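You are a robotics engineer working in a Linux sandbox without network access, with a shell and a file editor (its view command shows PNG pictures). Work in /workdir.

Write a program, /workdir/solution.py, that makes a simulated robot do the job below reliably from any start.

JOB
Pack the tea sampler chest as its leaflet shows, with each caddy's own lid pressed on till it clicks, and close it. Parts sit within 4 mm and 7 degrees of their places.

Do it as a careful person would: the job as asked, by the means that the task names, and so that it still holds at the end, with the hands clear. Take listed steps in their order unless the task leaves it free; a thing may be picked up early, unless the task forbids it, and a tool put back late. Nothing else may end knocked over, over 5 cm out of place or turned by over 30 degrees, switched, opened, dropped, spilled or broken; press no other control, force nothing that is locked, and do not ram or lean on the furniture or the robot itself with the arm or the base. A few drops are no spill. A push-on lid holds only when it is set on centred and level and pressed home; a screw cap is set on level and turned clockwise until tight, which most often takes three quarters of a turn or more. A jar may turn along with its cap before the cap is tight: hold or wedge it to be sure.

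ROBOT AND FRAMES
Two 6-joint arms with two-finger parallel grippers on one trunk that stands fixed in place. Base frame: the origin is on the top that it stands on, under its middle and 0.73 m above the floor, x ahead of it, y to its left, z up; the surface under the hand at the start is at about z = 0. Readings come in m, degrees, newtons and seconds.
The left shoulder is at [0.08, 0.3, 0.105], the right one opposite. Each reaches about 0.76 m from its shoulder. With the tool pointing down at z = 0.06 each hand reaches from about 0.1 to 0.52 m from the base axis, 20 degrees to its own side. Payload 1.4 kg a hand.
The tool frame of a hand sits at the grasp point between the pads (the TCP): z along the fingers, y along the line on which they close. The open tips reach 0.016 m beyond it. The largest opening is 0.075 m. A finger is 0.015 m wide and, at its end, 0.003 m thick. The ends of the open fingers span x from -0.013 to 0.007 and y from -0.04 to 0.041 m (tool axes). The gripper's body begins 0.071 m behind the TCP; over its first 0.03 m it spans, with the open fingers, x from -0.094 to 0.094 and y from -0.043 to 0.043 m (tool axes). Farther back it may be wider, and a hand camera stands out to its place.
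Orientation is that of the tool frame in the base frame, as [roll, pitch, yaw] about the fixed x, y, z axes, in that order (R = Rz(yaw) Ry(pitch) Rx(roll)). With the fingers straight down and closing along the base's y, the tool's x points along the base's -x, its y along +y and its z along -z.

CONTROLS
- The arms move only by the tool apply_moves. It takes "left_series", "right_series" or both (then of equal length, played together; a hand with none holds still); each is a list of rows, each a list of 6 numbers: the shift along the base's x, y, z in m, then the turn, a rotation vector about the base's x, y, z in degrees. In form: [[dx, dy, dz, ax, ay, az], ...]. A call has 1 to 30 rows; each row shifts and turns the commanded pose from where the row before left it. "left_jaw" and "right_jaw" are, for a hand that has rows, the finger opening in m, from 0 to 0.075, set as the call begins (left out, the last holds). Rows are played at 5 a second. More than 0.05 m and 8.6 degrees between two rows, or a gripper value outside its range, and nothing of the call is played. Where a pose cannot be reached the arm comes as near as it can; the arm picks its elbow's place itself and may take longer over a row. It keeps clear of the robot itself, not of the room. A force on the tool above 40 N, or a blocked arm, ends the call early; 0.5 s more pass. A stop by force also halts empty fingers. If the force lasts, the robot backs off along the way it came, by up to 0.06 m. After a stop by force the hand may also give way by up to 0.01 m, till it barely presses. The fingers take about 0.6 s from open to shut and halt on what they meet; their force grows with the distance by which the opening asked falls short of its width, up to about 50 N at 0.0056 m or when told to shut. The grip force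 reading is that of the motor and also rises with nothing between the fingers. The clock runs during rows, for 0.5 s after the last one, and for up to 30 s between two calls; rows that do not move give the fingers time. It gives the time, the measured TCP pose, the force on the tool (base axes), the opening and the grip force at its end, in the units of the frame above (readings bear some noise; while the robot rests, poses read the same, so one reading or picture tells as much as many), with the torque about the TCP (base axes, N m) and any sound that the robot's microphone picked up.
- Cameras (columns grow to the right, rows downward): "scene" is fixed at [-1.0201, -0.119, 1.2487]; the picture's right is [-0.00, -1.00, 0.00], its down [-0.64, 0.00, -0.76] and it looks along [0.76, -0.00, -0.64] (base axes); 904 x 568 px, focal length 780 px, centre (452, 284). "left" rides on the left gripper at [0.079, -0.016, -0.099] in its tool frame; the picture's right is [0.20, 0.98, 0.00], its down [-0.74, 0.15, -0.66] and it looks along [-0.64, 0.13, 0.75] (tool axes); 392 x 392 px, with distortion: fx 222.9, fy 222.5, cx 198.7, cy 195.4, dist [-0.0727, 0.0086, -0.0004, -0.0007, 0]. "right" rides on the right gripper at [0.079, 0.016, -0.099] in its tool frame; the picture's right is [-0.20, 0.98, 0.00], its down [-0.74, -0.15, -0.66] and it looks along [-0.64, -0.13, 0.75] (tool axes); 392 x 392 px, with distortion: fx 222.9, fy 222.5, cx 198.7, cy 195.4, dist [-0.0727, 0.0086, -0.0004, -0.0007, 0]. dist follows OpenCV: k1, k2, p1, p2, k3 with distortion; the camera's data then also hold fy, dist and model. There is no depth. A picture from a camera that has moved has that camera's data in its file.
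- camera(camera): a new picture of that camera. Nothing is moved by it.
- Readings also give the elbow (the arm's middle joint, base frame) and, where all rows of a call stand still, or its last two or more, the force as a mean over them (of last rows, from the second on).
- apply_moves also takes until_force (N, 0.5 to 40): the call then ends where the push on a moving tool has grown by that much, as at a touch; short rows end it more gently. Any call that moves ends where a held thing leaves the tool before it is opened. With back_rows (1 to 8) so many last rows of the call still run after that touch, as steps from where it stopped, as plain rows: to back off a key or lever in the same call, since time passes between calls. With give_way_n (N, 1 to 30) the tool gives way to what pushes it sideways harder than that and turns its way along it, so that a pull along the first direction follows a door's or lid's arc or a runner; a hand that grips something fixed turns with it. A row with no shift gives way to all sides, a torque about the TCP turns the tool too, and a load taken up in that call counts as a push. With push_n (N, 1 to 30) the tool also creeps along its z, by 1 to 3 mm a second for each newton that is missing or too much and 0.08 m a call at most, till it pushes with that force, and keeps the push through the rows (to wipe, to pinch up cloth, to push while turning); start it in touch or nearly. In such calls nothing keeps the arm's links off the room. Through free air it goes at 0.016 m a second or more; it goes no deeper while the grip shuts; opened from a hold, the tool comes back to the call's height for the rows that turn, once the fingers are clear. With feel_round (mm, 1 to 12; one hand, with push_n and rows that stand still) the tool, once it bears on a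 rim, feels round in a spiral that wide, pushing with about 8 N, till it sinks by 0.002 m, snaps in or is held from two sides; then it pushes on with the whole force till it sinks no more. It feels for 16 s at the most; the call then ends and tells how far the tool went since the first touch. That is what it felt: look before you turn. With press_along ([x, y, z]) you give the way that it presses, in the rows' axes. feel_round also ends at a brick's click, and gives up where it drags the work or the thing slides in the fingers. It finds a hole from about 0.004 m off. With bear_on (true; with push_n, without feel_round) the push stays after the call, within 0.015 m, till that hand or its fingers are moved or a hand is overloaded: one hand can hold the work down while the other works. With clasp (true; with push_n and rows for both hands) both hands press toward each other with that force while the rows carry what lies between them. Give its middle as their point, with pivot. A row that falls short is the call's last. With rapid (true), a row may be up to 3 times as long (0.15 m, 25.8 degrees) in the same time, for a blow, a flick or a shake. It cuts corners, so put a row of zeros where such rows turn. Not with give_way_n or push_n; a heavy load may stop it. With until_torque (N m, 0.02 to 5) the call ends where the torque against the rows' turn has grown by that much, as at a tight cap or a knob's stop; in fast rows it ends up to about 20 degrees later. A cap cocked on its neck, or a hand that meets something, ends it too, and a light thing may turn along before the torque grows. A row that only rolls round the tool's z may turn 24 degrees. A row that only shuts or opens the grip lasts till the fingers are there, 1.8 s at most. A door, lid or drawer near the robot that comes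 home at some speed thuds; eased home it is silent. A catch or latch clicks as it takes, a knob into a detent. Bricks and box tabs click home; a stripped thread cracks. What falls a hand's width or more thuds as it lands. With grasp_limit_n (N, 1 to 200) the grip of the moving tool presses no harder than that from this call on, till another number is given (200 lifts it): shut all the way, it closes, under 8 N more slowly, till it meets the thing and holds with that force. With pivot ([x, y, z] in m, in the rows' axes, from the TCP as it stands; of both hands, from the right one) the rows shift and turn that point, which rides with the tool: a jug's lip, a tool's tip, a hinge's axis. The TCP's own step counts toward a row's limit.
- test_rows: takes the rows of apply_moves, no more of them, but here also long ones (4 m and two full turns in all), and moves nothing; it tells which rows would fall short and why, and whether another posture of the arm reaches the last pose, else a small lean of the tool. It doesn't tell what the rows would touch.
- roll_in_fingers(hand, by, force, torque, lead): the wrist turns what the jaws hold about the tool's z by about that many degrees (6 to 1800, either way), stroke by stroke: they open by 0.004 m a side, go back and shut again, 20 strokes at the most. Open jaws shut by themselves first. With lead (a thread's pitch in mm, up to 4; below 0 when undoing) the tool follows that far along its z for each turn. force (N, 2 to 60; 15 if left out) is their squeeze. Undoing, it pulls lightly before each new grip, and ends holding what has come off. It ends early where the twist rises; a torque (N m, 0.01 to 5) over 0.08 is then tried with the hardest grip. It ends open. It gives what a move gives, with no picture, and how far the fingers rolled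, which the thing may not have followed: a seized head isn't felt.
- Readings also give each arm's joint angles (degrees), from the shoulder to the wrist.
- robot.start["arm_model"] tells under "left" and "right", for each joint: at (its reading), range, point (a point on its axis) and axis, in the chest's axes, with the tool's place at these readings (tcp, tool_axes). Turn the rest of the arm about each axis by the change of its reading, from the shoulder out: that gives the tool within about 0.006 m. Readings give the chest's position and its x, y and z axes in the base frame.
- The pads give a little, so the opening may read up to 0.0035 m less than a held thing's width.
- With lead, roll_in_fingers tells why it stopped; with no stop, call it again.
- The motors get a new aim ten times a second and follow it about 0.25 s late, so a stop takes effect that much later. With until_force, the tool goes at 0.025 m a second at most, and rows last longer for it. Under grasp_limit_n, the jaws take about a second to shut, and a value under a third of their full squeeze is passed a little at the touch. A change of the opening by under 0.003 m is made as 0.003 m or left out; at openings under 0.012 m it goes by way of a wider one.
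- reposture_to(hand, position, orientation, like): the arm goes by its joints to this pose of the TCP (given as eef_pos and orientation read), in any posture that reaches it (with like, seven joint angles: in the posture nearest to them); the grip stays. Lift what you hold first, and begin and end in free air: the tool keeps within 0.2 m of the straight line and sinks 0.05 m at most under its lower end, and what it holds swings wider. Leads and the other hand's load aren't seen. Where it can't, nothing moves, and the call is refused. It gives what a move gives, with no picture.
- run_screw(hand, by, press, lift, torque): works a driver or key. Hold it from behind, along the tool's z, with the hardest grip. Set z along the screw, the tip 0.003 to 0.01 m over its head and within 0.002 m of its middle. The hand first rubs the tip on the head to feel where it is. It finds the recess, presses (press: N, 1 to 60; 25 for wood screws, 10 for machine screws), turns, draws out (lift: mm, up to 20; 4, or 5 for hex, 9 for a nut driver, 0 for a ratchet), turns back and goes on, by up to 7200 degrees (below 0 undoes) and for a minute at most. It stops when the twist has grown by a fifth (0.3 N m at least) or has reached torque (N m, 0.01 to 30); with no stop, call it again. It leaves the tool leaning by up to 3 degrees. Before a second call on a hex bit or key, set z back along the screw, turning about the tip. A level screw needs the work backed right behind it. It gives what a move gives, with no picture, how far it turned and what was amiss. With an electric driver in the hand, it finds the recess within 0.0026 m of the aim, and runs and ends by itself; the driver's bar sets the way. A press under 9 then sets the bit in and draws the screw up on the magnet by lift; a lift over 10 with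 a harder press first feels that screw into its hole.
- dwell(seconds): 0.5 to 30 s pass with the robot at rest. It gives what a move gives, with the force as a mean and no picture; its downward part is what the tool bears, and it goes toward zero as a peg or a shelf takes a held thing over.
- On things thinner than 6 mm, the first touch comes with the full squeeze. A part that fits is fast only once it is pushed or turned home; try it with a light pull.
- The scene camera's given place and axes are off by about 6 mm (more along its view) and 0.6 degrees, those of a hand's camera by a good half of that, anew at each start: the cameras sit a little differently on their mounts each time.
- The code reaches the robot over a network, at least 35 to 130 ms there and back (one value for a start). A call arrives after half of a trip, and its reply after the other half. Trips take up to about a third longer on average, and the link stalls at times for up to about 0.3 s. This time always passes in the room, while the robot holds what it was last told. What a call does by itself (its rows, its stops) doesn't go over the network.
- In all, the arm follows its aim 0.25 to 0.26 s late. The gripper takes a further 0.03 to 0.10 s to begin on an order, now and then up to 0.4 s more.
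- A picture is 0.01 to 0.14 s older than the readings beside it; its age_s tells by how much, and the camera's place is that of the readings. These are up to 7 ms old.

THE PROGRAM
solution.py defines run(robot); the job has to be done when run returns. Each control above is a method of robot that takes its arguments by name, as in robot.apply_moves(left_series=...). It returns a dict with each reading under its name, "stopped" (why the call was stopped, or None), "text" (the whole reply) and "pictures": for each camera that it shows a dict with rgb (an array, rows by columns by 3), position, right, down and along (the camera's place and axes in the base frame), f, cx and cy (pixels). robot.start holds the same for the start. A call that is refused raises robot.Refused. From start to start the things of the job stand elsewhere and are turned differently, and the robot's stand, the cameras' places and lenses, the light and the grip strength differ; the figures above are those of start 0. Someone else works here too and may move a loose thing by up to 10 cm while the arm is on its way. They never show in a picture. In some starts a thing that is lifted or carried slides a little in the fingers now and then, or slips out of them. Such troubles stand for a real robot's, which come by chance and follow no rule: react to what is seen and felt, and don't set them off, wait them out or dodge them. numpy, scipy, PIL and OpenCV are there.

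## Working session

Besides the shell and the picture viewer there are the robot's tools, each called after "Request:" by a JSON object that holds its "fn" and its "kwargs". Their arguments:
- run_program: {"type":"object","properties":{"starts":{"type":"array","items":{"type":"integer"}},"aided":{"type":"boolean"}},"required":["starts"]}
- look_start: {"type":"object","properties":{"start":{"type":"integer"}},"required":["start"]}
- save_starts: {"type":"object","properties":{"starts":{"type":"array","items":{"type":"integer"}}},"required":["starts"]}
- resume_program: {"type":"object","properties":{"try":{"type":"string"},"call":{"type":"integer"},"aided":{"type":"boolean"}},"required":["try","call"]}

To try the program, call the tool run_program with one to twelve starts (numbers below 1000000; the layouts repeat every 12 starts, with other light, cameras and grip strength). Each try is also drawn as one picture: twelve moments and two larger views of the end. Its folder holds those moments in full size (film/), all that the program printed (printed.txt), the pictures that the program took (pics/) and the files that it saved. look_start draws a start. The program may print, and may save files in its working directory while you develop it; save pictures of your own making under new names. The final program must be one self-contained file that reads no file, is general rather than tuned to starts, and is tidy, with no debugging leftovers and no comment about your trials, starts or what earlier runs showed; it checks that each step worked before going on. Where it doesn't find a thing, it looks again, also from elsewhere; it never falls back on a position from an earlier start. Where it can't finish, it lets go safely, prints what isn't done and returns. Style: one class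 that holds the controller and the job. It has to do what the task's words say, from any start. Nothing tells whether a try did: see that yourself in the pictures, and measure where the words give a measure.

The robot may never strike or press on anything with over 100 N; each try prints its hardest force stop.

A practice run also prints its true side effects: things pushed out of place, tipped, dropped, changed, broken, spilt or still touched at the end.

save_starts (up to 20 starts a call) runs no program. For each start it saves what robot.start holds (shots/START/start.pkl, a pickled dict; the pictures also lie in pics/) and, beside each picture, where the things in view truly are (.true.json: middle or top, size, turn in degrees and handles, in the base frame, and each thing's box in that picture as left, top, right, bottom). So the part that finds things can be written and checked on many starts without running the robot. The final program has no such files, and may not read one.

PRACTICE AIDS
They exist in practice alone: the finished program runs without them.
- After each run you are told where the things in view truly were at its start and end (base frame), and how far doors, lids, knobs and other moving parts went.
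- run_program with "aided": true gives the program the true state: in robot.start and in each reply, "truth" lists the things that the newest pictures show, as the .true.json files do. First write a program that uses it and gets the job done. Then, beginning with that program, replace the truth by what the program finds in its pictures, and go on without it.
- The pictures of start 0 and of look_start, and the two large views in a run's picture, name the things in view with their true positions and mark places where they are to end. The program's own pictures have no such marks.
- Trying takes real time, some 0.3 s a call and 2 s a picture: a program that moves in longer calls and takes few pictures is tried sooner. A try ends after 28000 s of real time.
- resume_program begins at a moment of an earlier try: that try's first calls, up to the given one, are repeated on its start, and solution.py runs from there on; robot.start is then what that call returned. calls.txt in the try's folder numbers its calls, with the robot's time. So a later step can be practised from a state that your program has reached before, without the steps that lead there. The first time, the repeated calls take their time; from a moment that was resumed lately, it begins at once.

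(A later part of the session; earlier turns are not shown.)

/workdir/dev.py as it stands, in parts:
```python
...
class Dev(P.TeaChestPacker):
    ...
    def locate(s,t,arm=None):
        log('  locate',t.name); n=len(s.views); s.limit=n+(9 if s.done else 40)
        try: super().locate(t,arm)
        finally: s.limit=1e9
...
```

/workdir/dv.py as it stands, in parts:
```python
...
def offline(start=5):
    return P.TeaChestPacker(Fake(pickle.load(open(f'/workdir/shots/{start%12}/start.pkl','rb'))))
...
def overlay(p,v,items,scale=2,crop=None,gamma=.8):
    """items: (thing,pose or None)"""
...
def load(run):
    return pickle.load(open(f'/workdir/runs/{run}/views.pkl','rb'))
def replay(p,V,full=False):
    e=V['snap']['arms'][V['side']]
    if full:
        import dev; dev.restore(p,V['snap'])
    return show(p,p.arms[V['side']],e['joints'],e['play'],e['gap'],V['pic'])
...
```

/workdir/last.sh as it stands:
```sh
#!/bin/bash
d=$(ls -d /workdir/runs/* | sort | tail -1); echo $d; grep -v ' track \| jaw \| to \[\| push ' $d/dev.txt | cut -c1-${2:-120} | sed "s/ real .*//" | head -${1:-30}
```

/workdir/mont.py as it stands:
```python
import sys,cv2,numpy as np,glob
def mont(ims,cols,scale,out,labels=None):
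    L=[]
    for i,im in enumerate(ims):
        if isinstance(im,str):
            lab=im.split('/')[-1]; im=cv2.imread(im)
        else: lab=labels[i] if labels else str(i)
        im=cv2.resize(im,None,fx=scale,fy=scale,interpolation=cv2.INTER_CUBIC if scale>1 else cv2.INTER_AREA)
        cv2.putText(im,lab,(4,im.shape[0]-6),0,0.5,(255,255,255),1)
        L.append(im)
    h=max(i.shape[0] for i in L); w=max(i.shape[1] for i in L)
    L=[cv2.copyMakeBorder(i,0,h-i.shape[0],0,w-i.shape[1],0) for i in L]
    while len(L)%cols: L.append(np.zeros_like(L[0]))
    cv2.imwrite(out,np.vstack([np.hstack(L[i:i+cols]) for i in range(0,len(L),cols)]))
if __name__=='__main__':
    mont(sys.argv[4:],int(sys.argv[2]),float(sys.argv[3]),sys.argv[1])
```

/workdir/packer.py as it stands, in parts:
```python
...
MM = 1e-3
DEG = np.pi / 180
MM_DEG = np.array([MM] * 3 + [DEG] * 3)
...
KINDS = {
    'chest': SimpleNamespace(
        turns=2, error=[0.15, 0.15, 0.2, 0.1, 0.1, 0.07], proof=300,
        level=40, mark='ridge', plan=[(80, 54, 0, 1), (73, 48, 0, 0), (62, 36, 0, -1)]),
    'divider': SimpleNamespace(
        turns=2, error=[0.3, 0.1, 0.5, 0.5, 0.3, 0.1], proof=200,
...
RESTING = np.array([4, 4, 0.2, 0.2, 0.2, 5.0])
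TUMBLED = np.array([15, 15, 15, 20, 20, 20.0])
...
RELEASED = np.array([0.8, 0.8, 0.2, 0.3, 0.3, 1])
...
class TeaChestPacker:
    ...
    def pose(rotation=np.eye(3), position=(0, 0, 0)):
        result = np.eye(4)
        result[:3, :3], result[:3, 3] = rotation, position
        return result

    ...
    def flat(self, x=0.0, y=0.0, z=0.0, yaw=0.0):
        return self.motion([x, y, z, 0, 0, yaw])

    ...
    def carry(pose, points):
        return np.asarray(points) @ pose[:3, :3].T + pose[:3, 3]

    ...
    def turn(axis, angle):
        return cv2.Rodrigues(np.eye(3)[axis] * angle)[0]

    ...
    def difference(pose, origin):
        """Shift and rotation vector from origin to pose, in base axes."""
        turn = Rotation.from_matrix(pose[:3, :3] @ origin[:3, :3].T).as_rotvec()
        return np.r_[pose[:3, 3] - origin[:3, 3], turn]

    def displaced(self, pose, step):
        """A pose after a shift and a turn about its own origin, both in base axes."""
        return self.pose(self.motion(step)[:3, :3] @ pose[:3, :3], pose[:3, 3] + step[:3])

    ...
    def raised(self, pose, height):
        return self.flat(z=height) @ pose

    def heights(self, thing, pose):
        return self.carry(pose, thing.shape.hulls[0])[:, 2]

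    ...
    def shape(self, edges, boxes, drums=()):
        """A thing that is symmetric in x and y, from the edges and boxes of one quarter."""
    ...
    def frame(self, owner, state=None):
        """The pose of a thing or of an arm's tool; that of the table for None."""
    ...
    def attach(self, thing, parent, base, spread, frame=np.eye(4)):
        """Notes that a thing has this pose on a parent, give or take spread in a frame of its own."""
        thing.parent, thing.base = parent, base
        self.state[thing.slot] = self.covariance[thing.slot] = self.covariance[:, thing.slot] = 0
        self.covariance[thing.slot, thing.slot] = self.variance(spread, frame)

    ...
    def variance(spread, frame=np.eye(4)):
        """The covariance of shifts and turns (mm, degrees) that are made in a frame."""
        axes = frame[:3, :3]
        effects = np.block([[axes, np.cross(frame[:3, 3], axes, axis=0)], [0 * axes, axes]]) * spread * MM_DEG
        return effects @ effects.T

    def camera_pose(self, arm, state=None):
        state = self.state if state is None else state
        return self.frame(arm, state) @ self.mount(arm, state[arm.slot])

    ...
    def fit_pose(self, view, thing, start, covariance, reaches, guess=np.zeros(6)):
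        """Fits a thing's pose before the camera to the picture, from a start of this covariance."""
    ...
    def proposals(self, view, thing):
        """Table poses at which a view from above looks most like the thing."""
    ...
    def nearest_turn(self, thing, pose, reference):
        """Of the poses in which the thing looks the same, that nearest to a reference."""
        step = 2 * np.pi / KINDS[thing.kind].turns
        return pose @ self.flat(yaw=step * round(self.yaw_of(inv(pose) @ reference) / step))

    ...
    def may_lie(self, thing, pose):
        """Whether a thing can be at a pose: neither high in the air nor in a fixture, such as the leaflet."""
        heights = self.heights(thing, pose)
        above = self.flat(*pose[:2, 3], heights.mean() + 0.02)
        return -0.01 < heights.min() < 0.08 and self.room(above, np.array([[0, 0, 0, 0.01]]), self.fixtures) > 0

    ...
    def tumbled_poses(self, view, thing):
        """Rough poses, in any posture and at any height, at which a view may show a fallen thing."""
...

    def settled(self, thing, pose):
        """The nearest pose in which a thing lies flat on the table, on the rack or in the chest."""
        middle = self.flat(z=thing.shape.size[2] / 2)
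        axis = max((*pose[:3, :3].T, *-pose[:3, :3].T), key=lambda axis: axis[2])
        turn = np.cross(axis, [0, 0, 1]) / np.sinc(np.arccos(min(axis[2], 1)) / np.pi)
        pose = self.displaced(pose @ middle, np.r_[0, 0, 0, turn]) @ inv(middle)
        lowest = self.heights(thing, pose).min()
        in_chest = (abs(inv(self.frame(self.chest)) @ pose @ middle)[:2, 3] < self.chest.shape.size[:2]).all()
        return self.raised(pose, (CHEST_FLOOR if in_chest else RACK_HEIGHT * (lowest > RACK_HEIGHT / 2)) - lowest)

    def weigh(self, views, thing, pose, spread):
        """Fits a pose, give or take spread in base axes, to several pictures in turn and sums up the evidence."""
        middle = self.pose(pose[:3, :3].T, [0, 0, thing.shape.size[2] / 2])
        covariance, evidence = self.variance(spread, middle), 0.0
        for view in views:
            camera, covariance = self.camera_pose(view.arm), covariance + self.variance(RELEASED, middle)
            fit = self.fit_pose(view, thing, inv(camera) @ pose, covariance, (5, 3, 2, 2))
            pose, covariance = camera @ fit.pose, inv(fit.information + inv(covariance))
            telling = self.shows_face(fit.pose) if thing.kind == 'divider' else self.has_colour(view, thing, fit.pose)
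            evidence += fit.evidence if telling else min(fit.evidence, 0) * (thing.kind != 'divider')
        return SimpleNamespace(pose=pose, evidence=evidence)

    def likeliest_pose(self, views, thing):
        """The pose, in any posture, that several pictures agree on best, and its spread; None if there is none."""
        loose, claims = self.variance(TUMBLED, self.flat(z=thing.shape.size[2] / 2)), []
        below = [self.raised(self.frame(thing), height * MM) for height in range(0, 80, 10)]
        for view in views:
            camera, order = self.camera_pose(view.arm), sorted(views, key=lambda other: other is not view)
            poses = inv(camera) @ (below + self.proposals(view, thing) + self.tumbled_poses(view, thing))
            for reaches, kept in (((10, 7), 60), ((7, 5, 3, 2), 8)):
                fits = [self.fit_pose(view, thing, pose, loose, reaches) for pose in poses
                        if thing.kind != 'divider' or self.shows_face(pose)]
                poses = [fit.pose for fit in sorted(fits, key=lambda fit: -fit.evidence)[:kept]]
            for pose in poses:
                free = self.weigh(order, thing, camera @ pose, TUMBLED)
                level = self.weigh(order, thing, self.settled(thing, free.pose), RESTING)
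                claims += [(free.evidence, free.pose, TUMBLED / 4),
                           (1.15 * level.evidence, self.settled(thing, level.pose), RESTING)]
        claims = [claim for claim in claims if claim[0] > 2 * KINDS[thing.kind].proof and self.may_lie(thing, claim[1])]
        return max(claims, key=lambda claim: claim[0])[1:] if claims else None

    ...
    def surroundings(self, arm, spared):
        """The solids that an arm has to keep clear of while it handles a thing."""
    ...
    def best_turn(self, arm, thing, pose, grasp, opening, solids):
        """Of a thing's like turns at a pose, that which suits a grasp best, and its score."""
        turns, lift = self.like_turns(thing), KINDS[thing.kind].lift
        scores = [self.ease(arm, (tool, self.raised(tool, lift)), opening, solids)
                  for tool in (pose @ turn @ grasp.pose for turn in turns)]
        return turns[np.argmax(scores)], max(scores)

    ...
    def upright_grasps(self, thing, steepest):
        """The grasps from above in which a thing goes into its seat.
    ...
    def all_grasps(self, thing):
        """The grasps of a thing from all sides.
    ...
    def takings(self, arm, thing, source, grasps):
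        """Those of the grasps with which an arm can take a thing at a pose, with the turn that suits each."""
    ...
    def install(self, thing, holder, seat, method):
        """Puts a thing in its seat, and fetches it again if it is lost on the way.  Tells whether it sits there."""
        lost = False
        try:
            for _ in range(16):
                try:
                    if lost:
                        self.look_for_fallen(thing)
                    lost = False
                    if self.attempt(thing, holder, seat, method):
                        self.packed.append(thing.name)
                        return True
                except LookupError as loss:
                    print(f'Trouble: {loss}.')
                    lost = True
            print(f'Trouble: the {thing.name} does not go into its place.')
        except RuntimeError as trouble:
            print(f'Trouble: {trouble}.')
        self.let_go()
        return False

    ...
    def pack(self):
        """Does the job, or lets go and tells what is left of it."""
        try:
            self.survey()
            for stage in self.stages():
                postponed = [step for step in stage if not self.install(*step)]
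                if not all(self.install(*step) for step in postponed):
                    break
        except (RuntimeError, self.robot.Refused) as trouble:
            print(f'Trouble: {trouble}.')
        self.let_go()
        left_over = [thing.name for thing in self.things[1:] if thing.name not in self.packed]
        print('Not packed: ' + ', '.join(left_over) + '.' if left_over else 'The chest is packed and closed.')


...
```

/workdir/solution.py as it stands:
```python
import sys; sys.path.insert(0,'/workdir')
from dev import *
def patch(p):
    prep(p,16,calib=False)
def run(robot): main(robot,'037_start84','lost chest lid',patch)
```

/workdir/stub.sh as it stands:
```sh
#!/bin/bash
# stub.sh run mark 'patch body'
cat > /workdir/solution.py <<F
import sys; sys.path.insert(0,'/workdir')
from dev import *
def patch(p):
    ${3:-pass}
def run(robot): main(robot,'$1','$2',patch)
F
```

View /workdir/v/a.png

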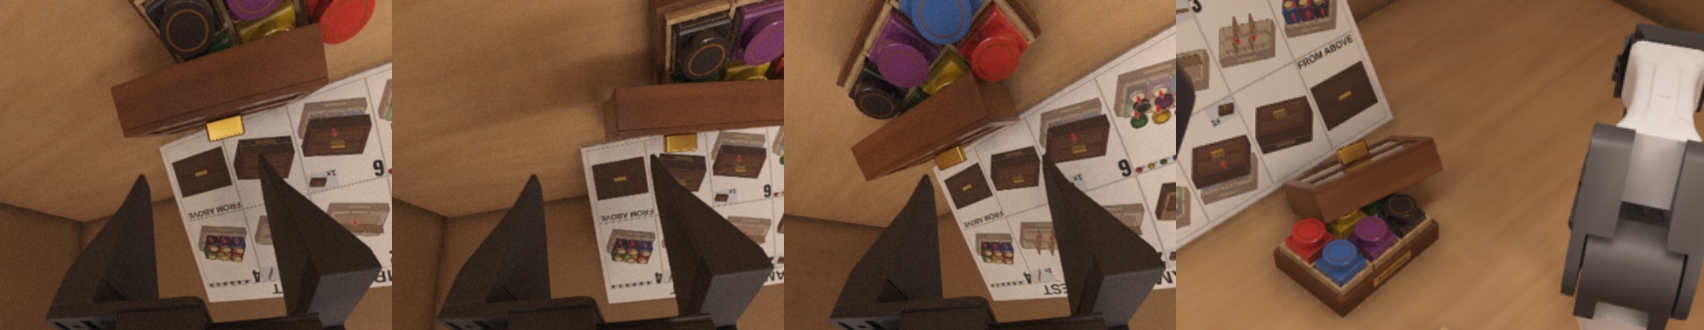

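```bash
cd /workdir && cat > t65.py <<'E'
from dv import *
import time
V=load('038_start84'); p=offline(0); vs=[replay(p,V[i],True) for i in range(3)]; t=p.cover; t.fallen=True
T=p.pose(p.turn(2,-56*DEG)@p.turn(0,-35*DEG),[.457,-.058,.061])@p.flat(z=-.033)
r=p.weigh(vs,t,T,TUMBLED/2); r=p.weigh(vs,t,r.pose,TUMBLED/4); print(r.evidence,p.difference(r.pose,T)/MM_DEG,p.may_lie(t,r.pose),p.heights(t,r.pose).min())
for v in vs:
    f=p.fit_pose(v,t,inv(p.camera_pose(v.arm))@r.pose,p.variance(RELEASED),(3,2)); print(f.evidence,f.share,f.matched)
    P_=p.tumbled_poses(v,t); print(len(P_),min(norm(p.difference(p.nearest_turn(t,x,r.pose)@p.flat(z=.033),r.pose@p.flat(z=.033))/MM_DEG) for x in P_),{tuple((p.carry(x,[0,0,.033])/MM).round()) for x in P_})
p.attach(t,None,r.pose,RESTING)
for a in p.arms.values():
    g=p.takings(a,t,r.pose,p.upright_grasps(t,55)+p.all_grasps(t)); print(a.side,[(round(x.score),x.width) for x in g])
    print([round(p.best_turn(a,t,r.pose,x,x.opening,p.surroundings(a,t))[1]) for x in p.upright_grasps(t,55)])
mont([overlay(p,v,[(t,None)],1)[:250] for v in vs],3,1,'v/a.png')
E
python t65.py
```

```text
627.9594875916539 [ 4.6  5.6  0.5 -0.2  0.6  1.2] True -0.0004227596920465121
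362.9813876031411 0.5996175926871978 182Traceback (most recent call last):
  File "/workdir/t65.py", line 8, in <module>
    P_=p.tumbled_poses(v,t); print(len(P_),min(norm(p.difference(p.nearest_turn(t,x,r.pose)@p.flat(z=.033),r.pose@p.flat(z=.033))/MM_DEG) for x in P_),{tuple((p.carry(x,[0,0,.033])/MM).round()) for x in P_})
                                           ~~~^^^^^^^^^^^^^^^^^^^^^^^^^^^^^^^^^^^^^^^^^^^^^^^^^^^^^^^^^^^^^^^^^^^^^^^^^^^^^^^^^^^^^^^^^^^^^^^^^^^^^^^^
ValueError: min() iterable argument is empty
```

```bash
cd /workdir && sed -i 's/^    P_=p.tumbled.*/    print(len(p.tumbled_poses(v,t)))/' t65.py && python t65.py
```

```text
627.9594875916539 [ 4.6  5.6  0.5 -0.2  0.6  1.2] True -0.0004227596920465121
362.9813876031411 0.5996175926871978 182
0
54.46833680301432 0.500624286243989 118
0
196.16905569751128 0.6347247773772162 143
1008
right [(-10, 0.04), (-22, 0.04)]
[-1057, -1057, -1057, -1057, -1057, -1057, -1057, -1057, -1057, -1057, -1057, -1057, -1057, -1057, -1057, -1057, -1057, -1057, -1057, -1057, -1057, -1057, -1057, 21]
left [(-19, 0.012), (-31, 0.012), (-29, 0.012), (-41, 0.012), (-36, 0.012), (-48, 0.012), (-41, 0.012), (-53, 0.012), (-13, 0.012), (-25, 0.012)]
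[-1057, -1057, -1057, -1057, -1057, -1057, -1057, -1057, -3, -11, -16, -19, -1057, -1057, -1057, -1057, -1057, -1057, -1057, -1057, -1057, -1057, -1057, -1057]
```

```bash
cd /workdir && python - <<'E'
s=open('packer.py').read()
def rep(a,b):
    global s
    assert s.count(a)==1,(a,s.count(a)); s=s.replace(a,b)
rep('''        below = [self.raised(self.frame(thing), height * MM) for height in range(0, 80, 10)]
        for view in views:
            camera, order = self.camera_pose(view.arm), sorted(views, key=lambda other: other is not view)
            poses = inv(camera) @ (below + self.proposals(view, thing) + self.tumbled_poses(view, thing))
''','''        for view in views:
            camera, order = self.camera_pose(view.arm), sorted(views, key=lambda other: other is not view)
            poses = inv(camera) @ (self.nearby_poses(thing) + self.proposals(view, thing)
                                   + self.tumbled_poses(view, thing))
''')
rep('''    def settled(self, thing, pose):''','''    def nearby_poses(self, thing):
        """Rough poses round that at which a thing was lost: straight under the hand, and tipped by what it met."""
        middle = self.flat(z=thing.shape.size[2] / 2)
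        steps = [[0, 0, height, 0, 0, 0] for height in range(0, 80, 10)]
        steps += list(self.chance.normal([0, 0, 25, 0, 0, 0], [20, 20, 15, 25, 25, 12], (300, 6)))
        return [self.displaced(self.frame(thing) @ middle, step * MM_DEG) @ inv(middle) for step in steps]

    def settled(self, thing, pose):''')
rep("claim[0] > 2 * KINDS[thing.kind].proof and","claim[0] > least and")
rep('''        claims = [claim for claim in claims if claim[0] > least''','''        least = min(2 * KINDS[thing.kind].proof, 450)
        claims = [claim for claim in claims if claim[0] > least''')
open('packer.py','w').write(s)
E
cat t46.py | head -30; cat > t66.py <<'E'
from dv import *
import time
for run,idx in (('038_start84',(0,1,2)),('038_start84',(3,4,5)),('038_start84',(6,7,8)),('037_start84',(114,115,116))):
    V=load(run); p=offline(0); vs=[replay(p,V[i],True) for i in idx]; t=p.cover; t.fallen=True; t0=time.time()
    c=p.likeliest_pose(vs,t)
    print(run,idx,None if c is None else (p.carry(c[0],[0,0,.033])/MM,np.arccos(c[0][2,2])/DEG,p.weigh(vs,t,c[0],RESTING).evidence),time.time()-t0)
E
python t66.py
```

```text
from dv import *
import sys,time
cases=[]
for st in (12,15,17,19):
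    V=load(f'022_start{st}')
    cases+=[(st,V,i,v['drop']) for i,v in enumerate(V) if 'drop' in v]
cases+=[(44,load('021_start44'),41,5),(30,load('020_start30'),32,9)]
ims=[];labs=[]
for st,V,i,k in cases:
    p=offline(0); t=p.things[k]
    if t.kind!=sys.argv[1] or len(sys.argv)>2 and f'{st}:{i}' not in sys.argv[2:]: continue
    replay(p,V[i+2],True); vs=[replay(p,V[i+j]) for j in range(3)]; t.fallen=True
    if (st,i) in((15,23),(15,27)):
        u=p.dividers[0]; u.fallen=True; p.attach(u,None,LD,RESTING)
    if t.base is None or hasattr(t.parent,'joints'): print('nobase'); p.attach(t,None,p.flat(.3,0),TUMBLED)
    p.covariance[t.slot,t.slot]=p.variance(TUMBLED)
    t0=time.time(); ok=p.rummage(vs,t); E=p.frame(t); mid=p.carry(E,[0,0,t.shape.size[2]/2])
    c=[x for j in range(3) for x in V[i+j]['truth'] if x['name'].replace('small ','').replace('caddy lid','lid')==t.name]
    x=min(c,key=lambda x:norm(x['centre']-mid)) if c else None
    print(f'{st}:{i}',t.name,ok,'%.0fs'%(time.time()-t0),t.fallen,'tilt',round(np.arccos(E[2,2])/DEG),x and x['tilt'],'err',x and ((mid-x['centre'])*1e3).round(),flush=True)
    if (st,i)==(15,19): LD=E
    ims.append(overlay(p,vs[0],[(t,None)],1.5,crop=65 if t.kind!='lid' else 35)); labs.append(f'{st}:{i}')
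mont(ims,7,1,f'v/{sys.argv[1]}.png',labs)
038_start84 (0, 1, 2) None 28.470091342926025
038_start84 (3, 4, 5) None 17.409465551376343
038_start84 (6, 7, 8) None 27.344504833221436
037_start84 (114, 115, 116) None 32.15878677368164
```

```bash
cd /workdir && cat > t67.py <<'E'
from dv import *
V=load('038_start84'); p=offline(0); vs=[replay(p,V[i],True) for i in range(3)]; t=p.cover; t.fallen=True
T=p.pose(p.turn(2,-56*DEG)@p.turn(0,-35*DEG),[.4616,-.0524,.0615])@p.flat(z=-.033); mid=p.flat(z=.033)
d=lambda X:p.difference(p.nearest_turn(t,X,T)@mid,T@mid)/MM_DEG
print('lost pose',d(p.frame(t)))
loose=p.variance(TUMBLED,mid)
for v in vs[::2]:
    C=p.camera_pose(v.arm); poses=inv(C)@p.nearby_poses(t); print('nearest',sorted(norm(d(C@x)).round() for x in poses)[:5])
    for reaches,kept in (((10,7),60),((7,5,3,2),8)):
        fits=sorted([p.fit_pose(v,t,x,loose,reaches) for x in poses],key=lambda f:-f.evidence); poses=[f.pose for f in fits[:kept]]
        print([(round(f.evidence),round(norm(d(C@f.pose))),int(f.matched)) for f in fits[:8]], 'best',sorted((round(norm(d(C@f.pose))),i,round(f.evidence)) for i,f in enumerate(fits))[:3])
E
python t67.py
```

```text
lost pose [-10.2 -29.2 -25.8  23.3 -28.3  13. ]
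nearest [np.float64(21.0), np.float64(26.0), np.float64(26.0), np.float64(27.0), np.float64(28.0)]
[(-160, 90, 52), (-198, 103, 80), (-218, 33, 44), (-236, 45, 77), (-240, 51, 71), (-266, 71, 15), (-269, 62, 18), (-284, 32, 78)] best [(15, 8, -337), (20, 58, -758), (20, 100, -860)]
[(-55, 102, 79), (-65, 84, 86), (-126, 42, 98), (-133, 32, 88), (-193, 24, 163), (-251, 64, 21), (-274, 41, 85), (-283, 14, 94)] best [(14, 7, -283), (24, 4, -193), (27, 52, -662)]
nearest [np.float64(25.0), np.float64(25.0), np.float64(25.0), np.float64(31.0), np.float64(32.0)]
[(-98, 95, 61), (-124, 98, 61), (-146, 48, 71), (-146, 41, 79), (-169, 75, 26), (-171, 70, 51), (-219, 69, 36), (-232, 56, 38)] best [(14, 50, -461), (16, 81, -574), (24, 185, -744)]
[(25, 23, 138), (-66, 110, 137), (-86, 77, 89), (-100, 106, 129), (-113, 48, 82), (-149, 57, 152), (-167, 39, 79), (-167, 95, 59)] best [(23, 0, 25), (33, 51, -450), (36, 8, -170)]
```

```bash
cd /workdir && cat > t67.py <<'E'
from dv import *
import time
for run,idx in (('038_start84',(0,1,2)),('037_start84',(114,115,116))):
  V=load(run); p=offline(0); vs=[replay(p,V[i],True) for i in idx]; t=p.cover; t.fallen=True
  T=p.pose(p.turn(2,-56*DEG)@p.turn(0,-35*DEG),[.4616,-.0524,.0615])@p.flat(z=-.033); mid=p.flat(z=.033)
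  d=lambda X:p.difference(p.nearest_turn(t,X,T)@mid,T@mid)/MM_DEG
  loose=p.variance(TUMBLED,mid)
  for plan in ([((24,16,10,7),60),((7,5,3,2),8)],[((20,14,10),60),((14,10,7,5,3,2),8)],[((10,7),60),((16,11,7,5,3,2),20),((16,11,7,5,3,2),8)]):
    o=[]
    for v in vs:
        C=p.camera_pose(v.arm); poses=inv(C)@p.nearby_poses(t); t0=time.time()
        for reaches,kept in plan:
            fits=sorted([p.fit_pose(v,t,x,loose,reaches) for x in poses],key=lambda f:-f.evidence); poses=[f.pose for f in fits[:kept]]
        o.append(min((round(norm(d(C@f.pose))),i,round(f.evidence)) for i,f in enumerate(fits[:8])))
    print(run,plan,o,round(time.time()-t0))
E
python t67.py
```

```text
038_start84 [((24, 16, 10, 7), 60), ((7, 5, 3, 2), 8)] [(35, 3, -30), (38, 5, 43), (10, 3, 85)] 12
038_start84 [((20, 14, 10), 60), ((14, 10, 7, 5, 3, 2), 8)] [(12, 0, 8), (38, 1, 67), (2, 0, 200)] 11
038_start84 [((10, 7), 60), ((16, 11, 7, 5, 3, 2), 20), ((16, 11, 7, 5, 3, 2), 8)] [(11, 0, -93), (39, 0, 120), (2, 0, 207)] 8
037_start84 [((24, 16, 10, 7), 60), ((7, 5, 3, 2), 8)] [(30, 6, 21), (6, 0, 250), (35, 0, 111)] 11
037_start84 [((20, 14, 10), 60), ((14, 10, 7, 5, 3, 2), 8)] [(30, 4, 16), (3, 2, 225), (40, 2, 98)] 8
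037_start84 [((10, 7), 60), ((16, 11, 7, 5, 3, 2), 20), ((16, 11, 7, 5, 3, 2), 8)] [(17, 6, 14), (6, 0, 244), (25, 4, 98)] 7
```

```bash
cd /workdir && python - <<'E'
s=open('packer.py').read()
def rep(a,b):
    global s
    assert s.count(a)==1,(a,s.count(a)); s=s.replace(a,b)
rep('''            for reaches, kept in (((10, 7), 60), ((7, 5, 3, 2), 8)):
''','''            for reaches, kept in (((10, 7), 60), *wide, ((7, 5, 3, 2), 8)):
''')
rep('''        loose, claims = self.variance(TUMBLED, self.flat(z=thing.shape.size[2] / 2)), []
''','''        loose, claims = self.variance(TUMBLED, self.flat(z=thing.shape.size[2] / 2)), []
        wide = [((16, 11, 7, 5, 3), 30)] * 2 if thing is self.cover else []
''')
open('packer.py','w').write(s)
E
python t66.py; timeout 500 python t46.py caddy | cut -c1-110
```

```text
038_start84 (0, 1, 2) (array([462.6, -53.2,  61.6]), np.float64(35.64668410572653), np.float64(630.0539863421177)) 33.93952131271362
038_start84 (3, 4, 5) None 18.417282342910767
038_start84 (6, 7, 8) None 29.954765558242798
037_start84 (114, 115, 116) None 37.662811279296875
12:39 yellow caddy True 30s True tilt 8 8 err [6. 2. 0.]
12:44 blue caddy True 34s True tilt 0 0 err [ 7.  2. -2.]
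12:49 black caddy True 29s True tilt 100 100 err [5. 2. 1.]
15:32 black caddy True 32s True tilt 90 90 err [-9.  5. -0.]
15:37 yellow caddy True 29s True tilt 99 99 err [-8.  4.  0.]
15:42 blue caddy True 29s True tilt 180 180 err [-6.  5. -0.]
17:32 yellow caddy True 33s True tilt 90 90 err [-12.  -2.  -0.]
17:38 black caddy False 28s True tilt 0 153 err [ 20.  51. -19.]
17:43 purple caddy True 26s True tilt 0 0 err [-13.  -4.  -2.]
19:35 black caddy True 31s True tilt 90 90 err [-3.  5. -0.]
19:40 yellow caddy True 29s True tilt 51 50 err [-1.  7. -1.]
19:45 blue caddy True 30s True tilt 49 49 err [-2.  5.  1.]
44:41 yellow caddy True 32s True tilt 59 58 err [-4.  5. -0.]
30:32 black caddy True 32s True tilt 90 90 err [ 6.  4. -0.]
```

Request:
{"fn": "resume_program", "kwargs": {"try": "037_start84", "call": 429, "aided": true}}

```text
start 84: the program ran to its end; ended at 974 s after 47 calls; force stops 0; side effects: none; picture: runs/039_start84/film.png
truly, at the start (base frame, m): sampler chest middle [0.371, -0.062, 0.02], turned -41.0 degrees; long divider middle [0.165, -0.124, 0.022], turned -34.0 degrees; short divider middle [0.129, -0.179, 0.022], turned -34.0 degrees; short divider middle [0.147, -0.152, 0.022], turned -34.0 degrees; small red caddy middle [0.266, 0.162, 0.028], turned -49.0 degrees; small yellow caddy middle [0.19, -0.031, 0.028], turned -11.0 degrees; small green caddy middle [0.294, 0.274, 0.028], turned -24.0 degrees; small blue caddy middle [0.111, 0.056, 0.028], turned -30.0 degrees; small purple caddy middle [0.352, 0.111, 0.028], turned -18.0 degrees; small black caddy middle [0.198, 0.104, 0.028], turned -68.0 degrees; glazed chest lid middle [0.554, -0.183, 0.033], turned -46.0 degrees; red caddy lid middle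 [0.345, -0.343, 0.007], turned -75.0 degrees; yellow caddy lid middle [0.483, -0.359, 0.007], turned -24.0 degrees; green caddy lid middle [0.387, -0.244, 0.007], turned -30.0 degrees; blue caddy lid middle [0.495, -0.269, 0.007], turned -34.0 degrees; purple caddy lid middle [0.42, -0.307, 0.007], turned -62.0 degrees
truly, at the end (base frame, m): sampler chest middle [0.369, -0.059, 0.02], turned -42.0 degrees; long divider middle [0.369, -0.059, 0.023], turned 138.0 degrees; small red caddy middle [0.347, -0.005, 0.034], turned -42.0 degrees; small yellow caddy middle [0.387, -0.04, 0.034], turned -45.0 degrees; small green caddy middle [0.423, -0.075, 0.034], turned -42.0 degrees; small blue caddy middle [0.313, -0.045, 0.034], turned 139.0 degrees; small purple caddy middle [0.351, -0.079, 0.034], turned -41.0 degrees; small black caddy middle [0.389, -0.113, 0.034], turned -42.0 degrees; glazed chest lid middle [0.369, -0.06, 0.063], turned 138.0 degrees; red caddy lid middle [0.347, -0.005, 0.059], turned 79.0 degrees; yellow caddy lid middle [0.387, -0.04, 0.059], turned 6.0 degrees; green caddy lid middle [0.423, -0.075, 0.059], turned -11.0 degrees; blue caddy lid middle [0.313, -0.045, 0.059], turned -46.0 degrees; purple caddy lid middle [0.351, -0.079, 0.059], turned -57.0 degrees; black caddy lid middle [0.389, -0.113, 0.059], turned -40.0 degrees; divider rack middle [0.146, -0.152, 0.007], turned -34.0 degrees
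The chest is packed and closed.
done 16
```

```bash
cd /workdir && ./last.sh; ./stub.sh 037_start89 'lost long divider' "prep(p,1,calib=False)"
```

```text
/workdir/runs/039_start84
  locate chest lid
   v0 search chest lid False 
   v0 rummage chest lid True 32s [461.9 -52.6  61.3] tilt 36
   TRUE [457. -58.  61.] tilt 35
  relay chest lid
  take left chest lid w12 o34 score 12 lean 55
== took chest lid call 448 t 914
  take right chest lid w40 o66 score 28 lean 10
== took chest lid+ call 463 t 947
== done 16 call 475 t 971
```

Request:
{"fn": "resume_program", "kwargs": {"try": "037_start89", "call": 58, "aided": true}}

```text
start 89: the program ran to its end; ended at 284 s after 41 calls; force stops 0; side effects: none; picture: runs/040_start89/film.png
truly, at the start (base frame, m): sampler chest middle [0.337, -0.238, 0.02], turned -54.0 degrees; long divider middle [0.177, -0.116, 0.022], turned -62.0 degrees; short divider middle [0.119, -0.148, 0.022], turned -62.0 degrees; short divider middle [0.148, -0.132, 0.022], turned -62.0 degrees; small red caddy middle [0.281, 0.021, 0.028], turned -49.0 degrees; small yellow caddy middle [0.259, -0.084, 0.028], turned -42.0 degrees; small green caddy middle [0.248, 0.142, 0.028], turned -60.0 degrees; small blue caddy middle [0.164, 0.076, 0.028], turned -27.0 degrees; small purple caddy middle [0.359, -0.104, 0.028], turned -47.0 degrees; small black caddy middle [0.222, -0.028, 0.028], turned -36.0 degrees; glazed chest lid middle [0.573, -0.334, 0.033], turned -52.0 degrees; red caddy lid middle [0.404, -0.515, 0.007], turned -78.0 degrees; yellow caddy lid middle [0.538, -0.476, 0.007], turned -51.0 degrees; green caddy lid middle [0.344, -0.425, 0.007], turned -62.0 degrees; blue caddy lid middle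 [0.479, -0.404, 0.007], turned -53.0 degrees; purple caddy lid middle [0.44, -0.45, 0.007], turned -52.0 degrees
truly, at the end (base frame, m): sampler chest middle [0.348, -0.238, 0.02], turned -58.0 degrees; long divider middle [0.226, -0.131, 0.013], turned -79.0 degrees; short divider middle [0.121, -0.144, 0.022], turned -64.0 degrees; short divider middle [0.153, -0.129, 0.022], turned -64.0 degrees; small red caddy middle [0.281, 0.021, 0.028], turned -49.0 degrees; small yellow caddy middle [0.266, -0.081, 0.028], turned -41.0 degrees; small green caddy middle [0.248, 0.142, 0.028], turned -60.0 degrees; small blue caddy middle [0.164, 0.076, 0.028], turned -27.0 degrees; small purple caddy middle [0.359, -0.104, 0.028], turned -47.0 degrees; small black caddy middle [0.223, -0.025, 0.028], turned -32.0 degrees; glazed chest lid middle [0.573, -0.334, 0.033], turned -52.0 degrees; red caddy lid middle [0.404, -0.515, 0.007], turned -78.0 degrees; yellow caddy lid middle [0.538, -0.476, 0.007], turned -51.0 degrees; green caddy lid middle [0.344, -0.425, 0.007], turned -62.0 degrees; blue caddy lid middle [0.479, -0.404, 0.007], turned -53.0 degrees; purple caddy lid middle [0.44, -0.45, 0.007], turned -52.0 degrees
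Trouble: locate limit.
FAILED
```

```bash
cd /workdir && ./last.sh
```

```text
/workdir/runs/040_start89
  locate long divider
   v0 search long divider False 
   v0 rummage long divider True 29s [ 208.5 -137.    17. ] tilt 86
   TRUE [ 217. -133.   17.] tilt 86
  turn_over long divider
  take right long divider w34 o56 score 1 lean 10
  locate long divider
   v4 search long divider False 
   v4 rummage long divider False 29s [ 208.1 -136.4   17.1] tilt 86
   TRUE [ 226. -131.   13.] tilt 137
   v7 search long divider False 
   v7 rummage long divider False 26s [ 208.1 -136.4   17.1] tilt 86
   TRUE [ 226. -131.   13.] tilt 137
   v10 search long divider False 
   v10 rummage long divider False 27s [ 208.1 -136.4   17.1] tilt 86
   TRUE [ 226. -131.   13.] tilt 137
FAILED long divider
FAILED 
```

```bash
cd /workdir && sed -i 's/except (RuntimeError, self.robot.Refused) as trouble:/except (RuntimeError, ValueError, self.robot.Refused) as trouble:/' packer.py && sed -i 's/s.limit=n+(9 if s.done else 40)/s.limit=n+(16 if s.done else 40)/; s/for _ in range(16)/XX/' dev.py && cp packer.py packer_v7.py && ./stub.sh x x "chaos(p,2,1,0,0)"
```

```text
(no output)
```

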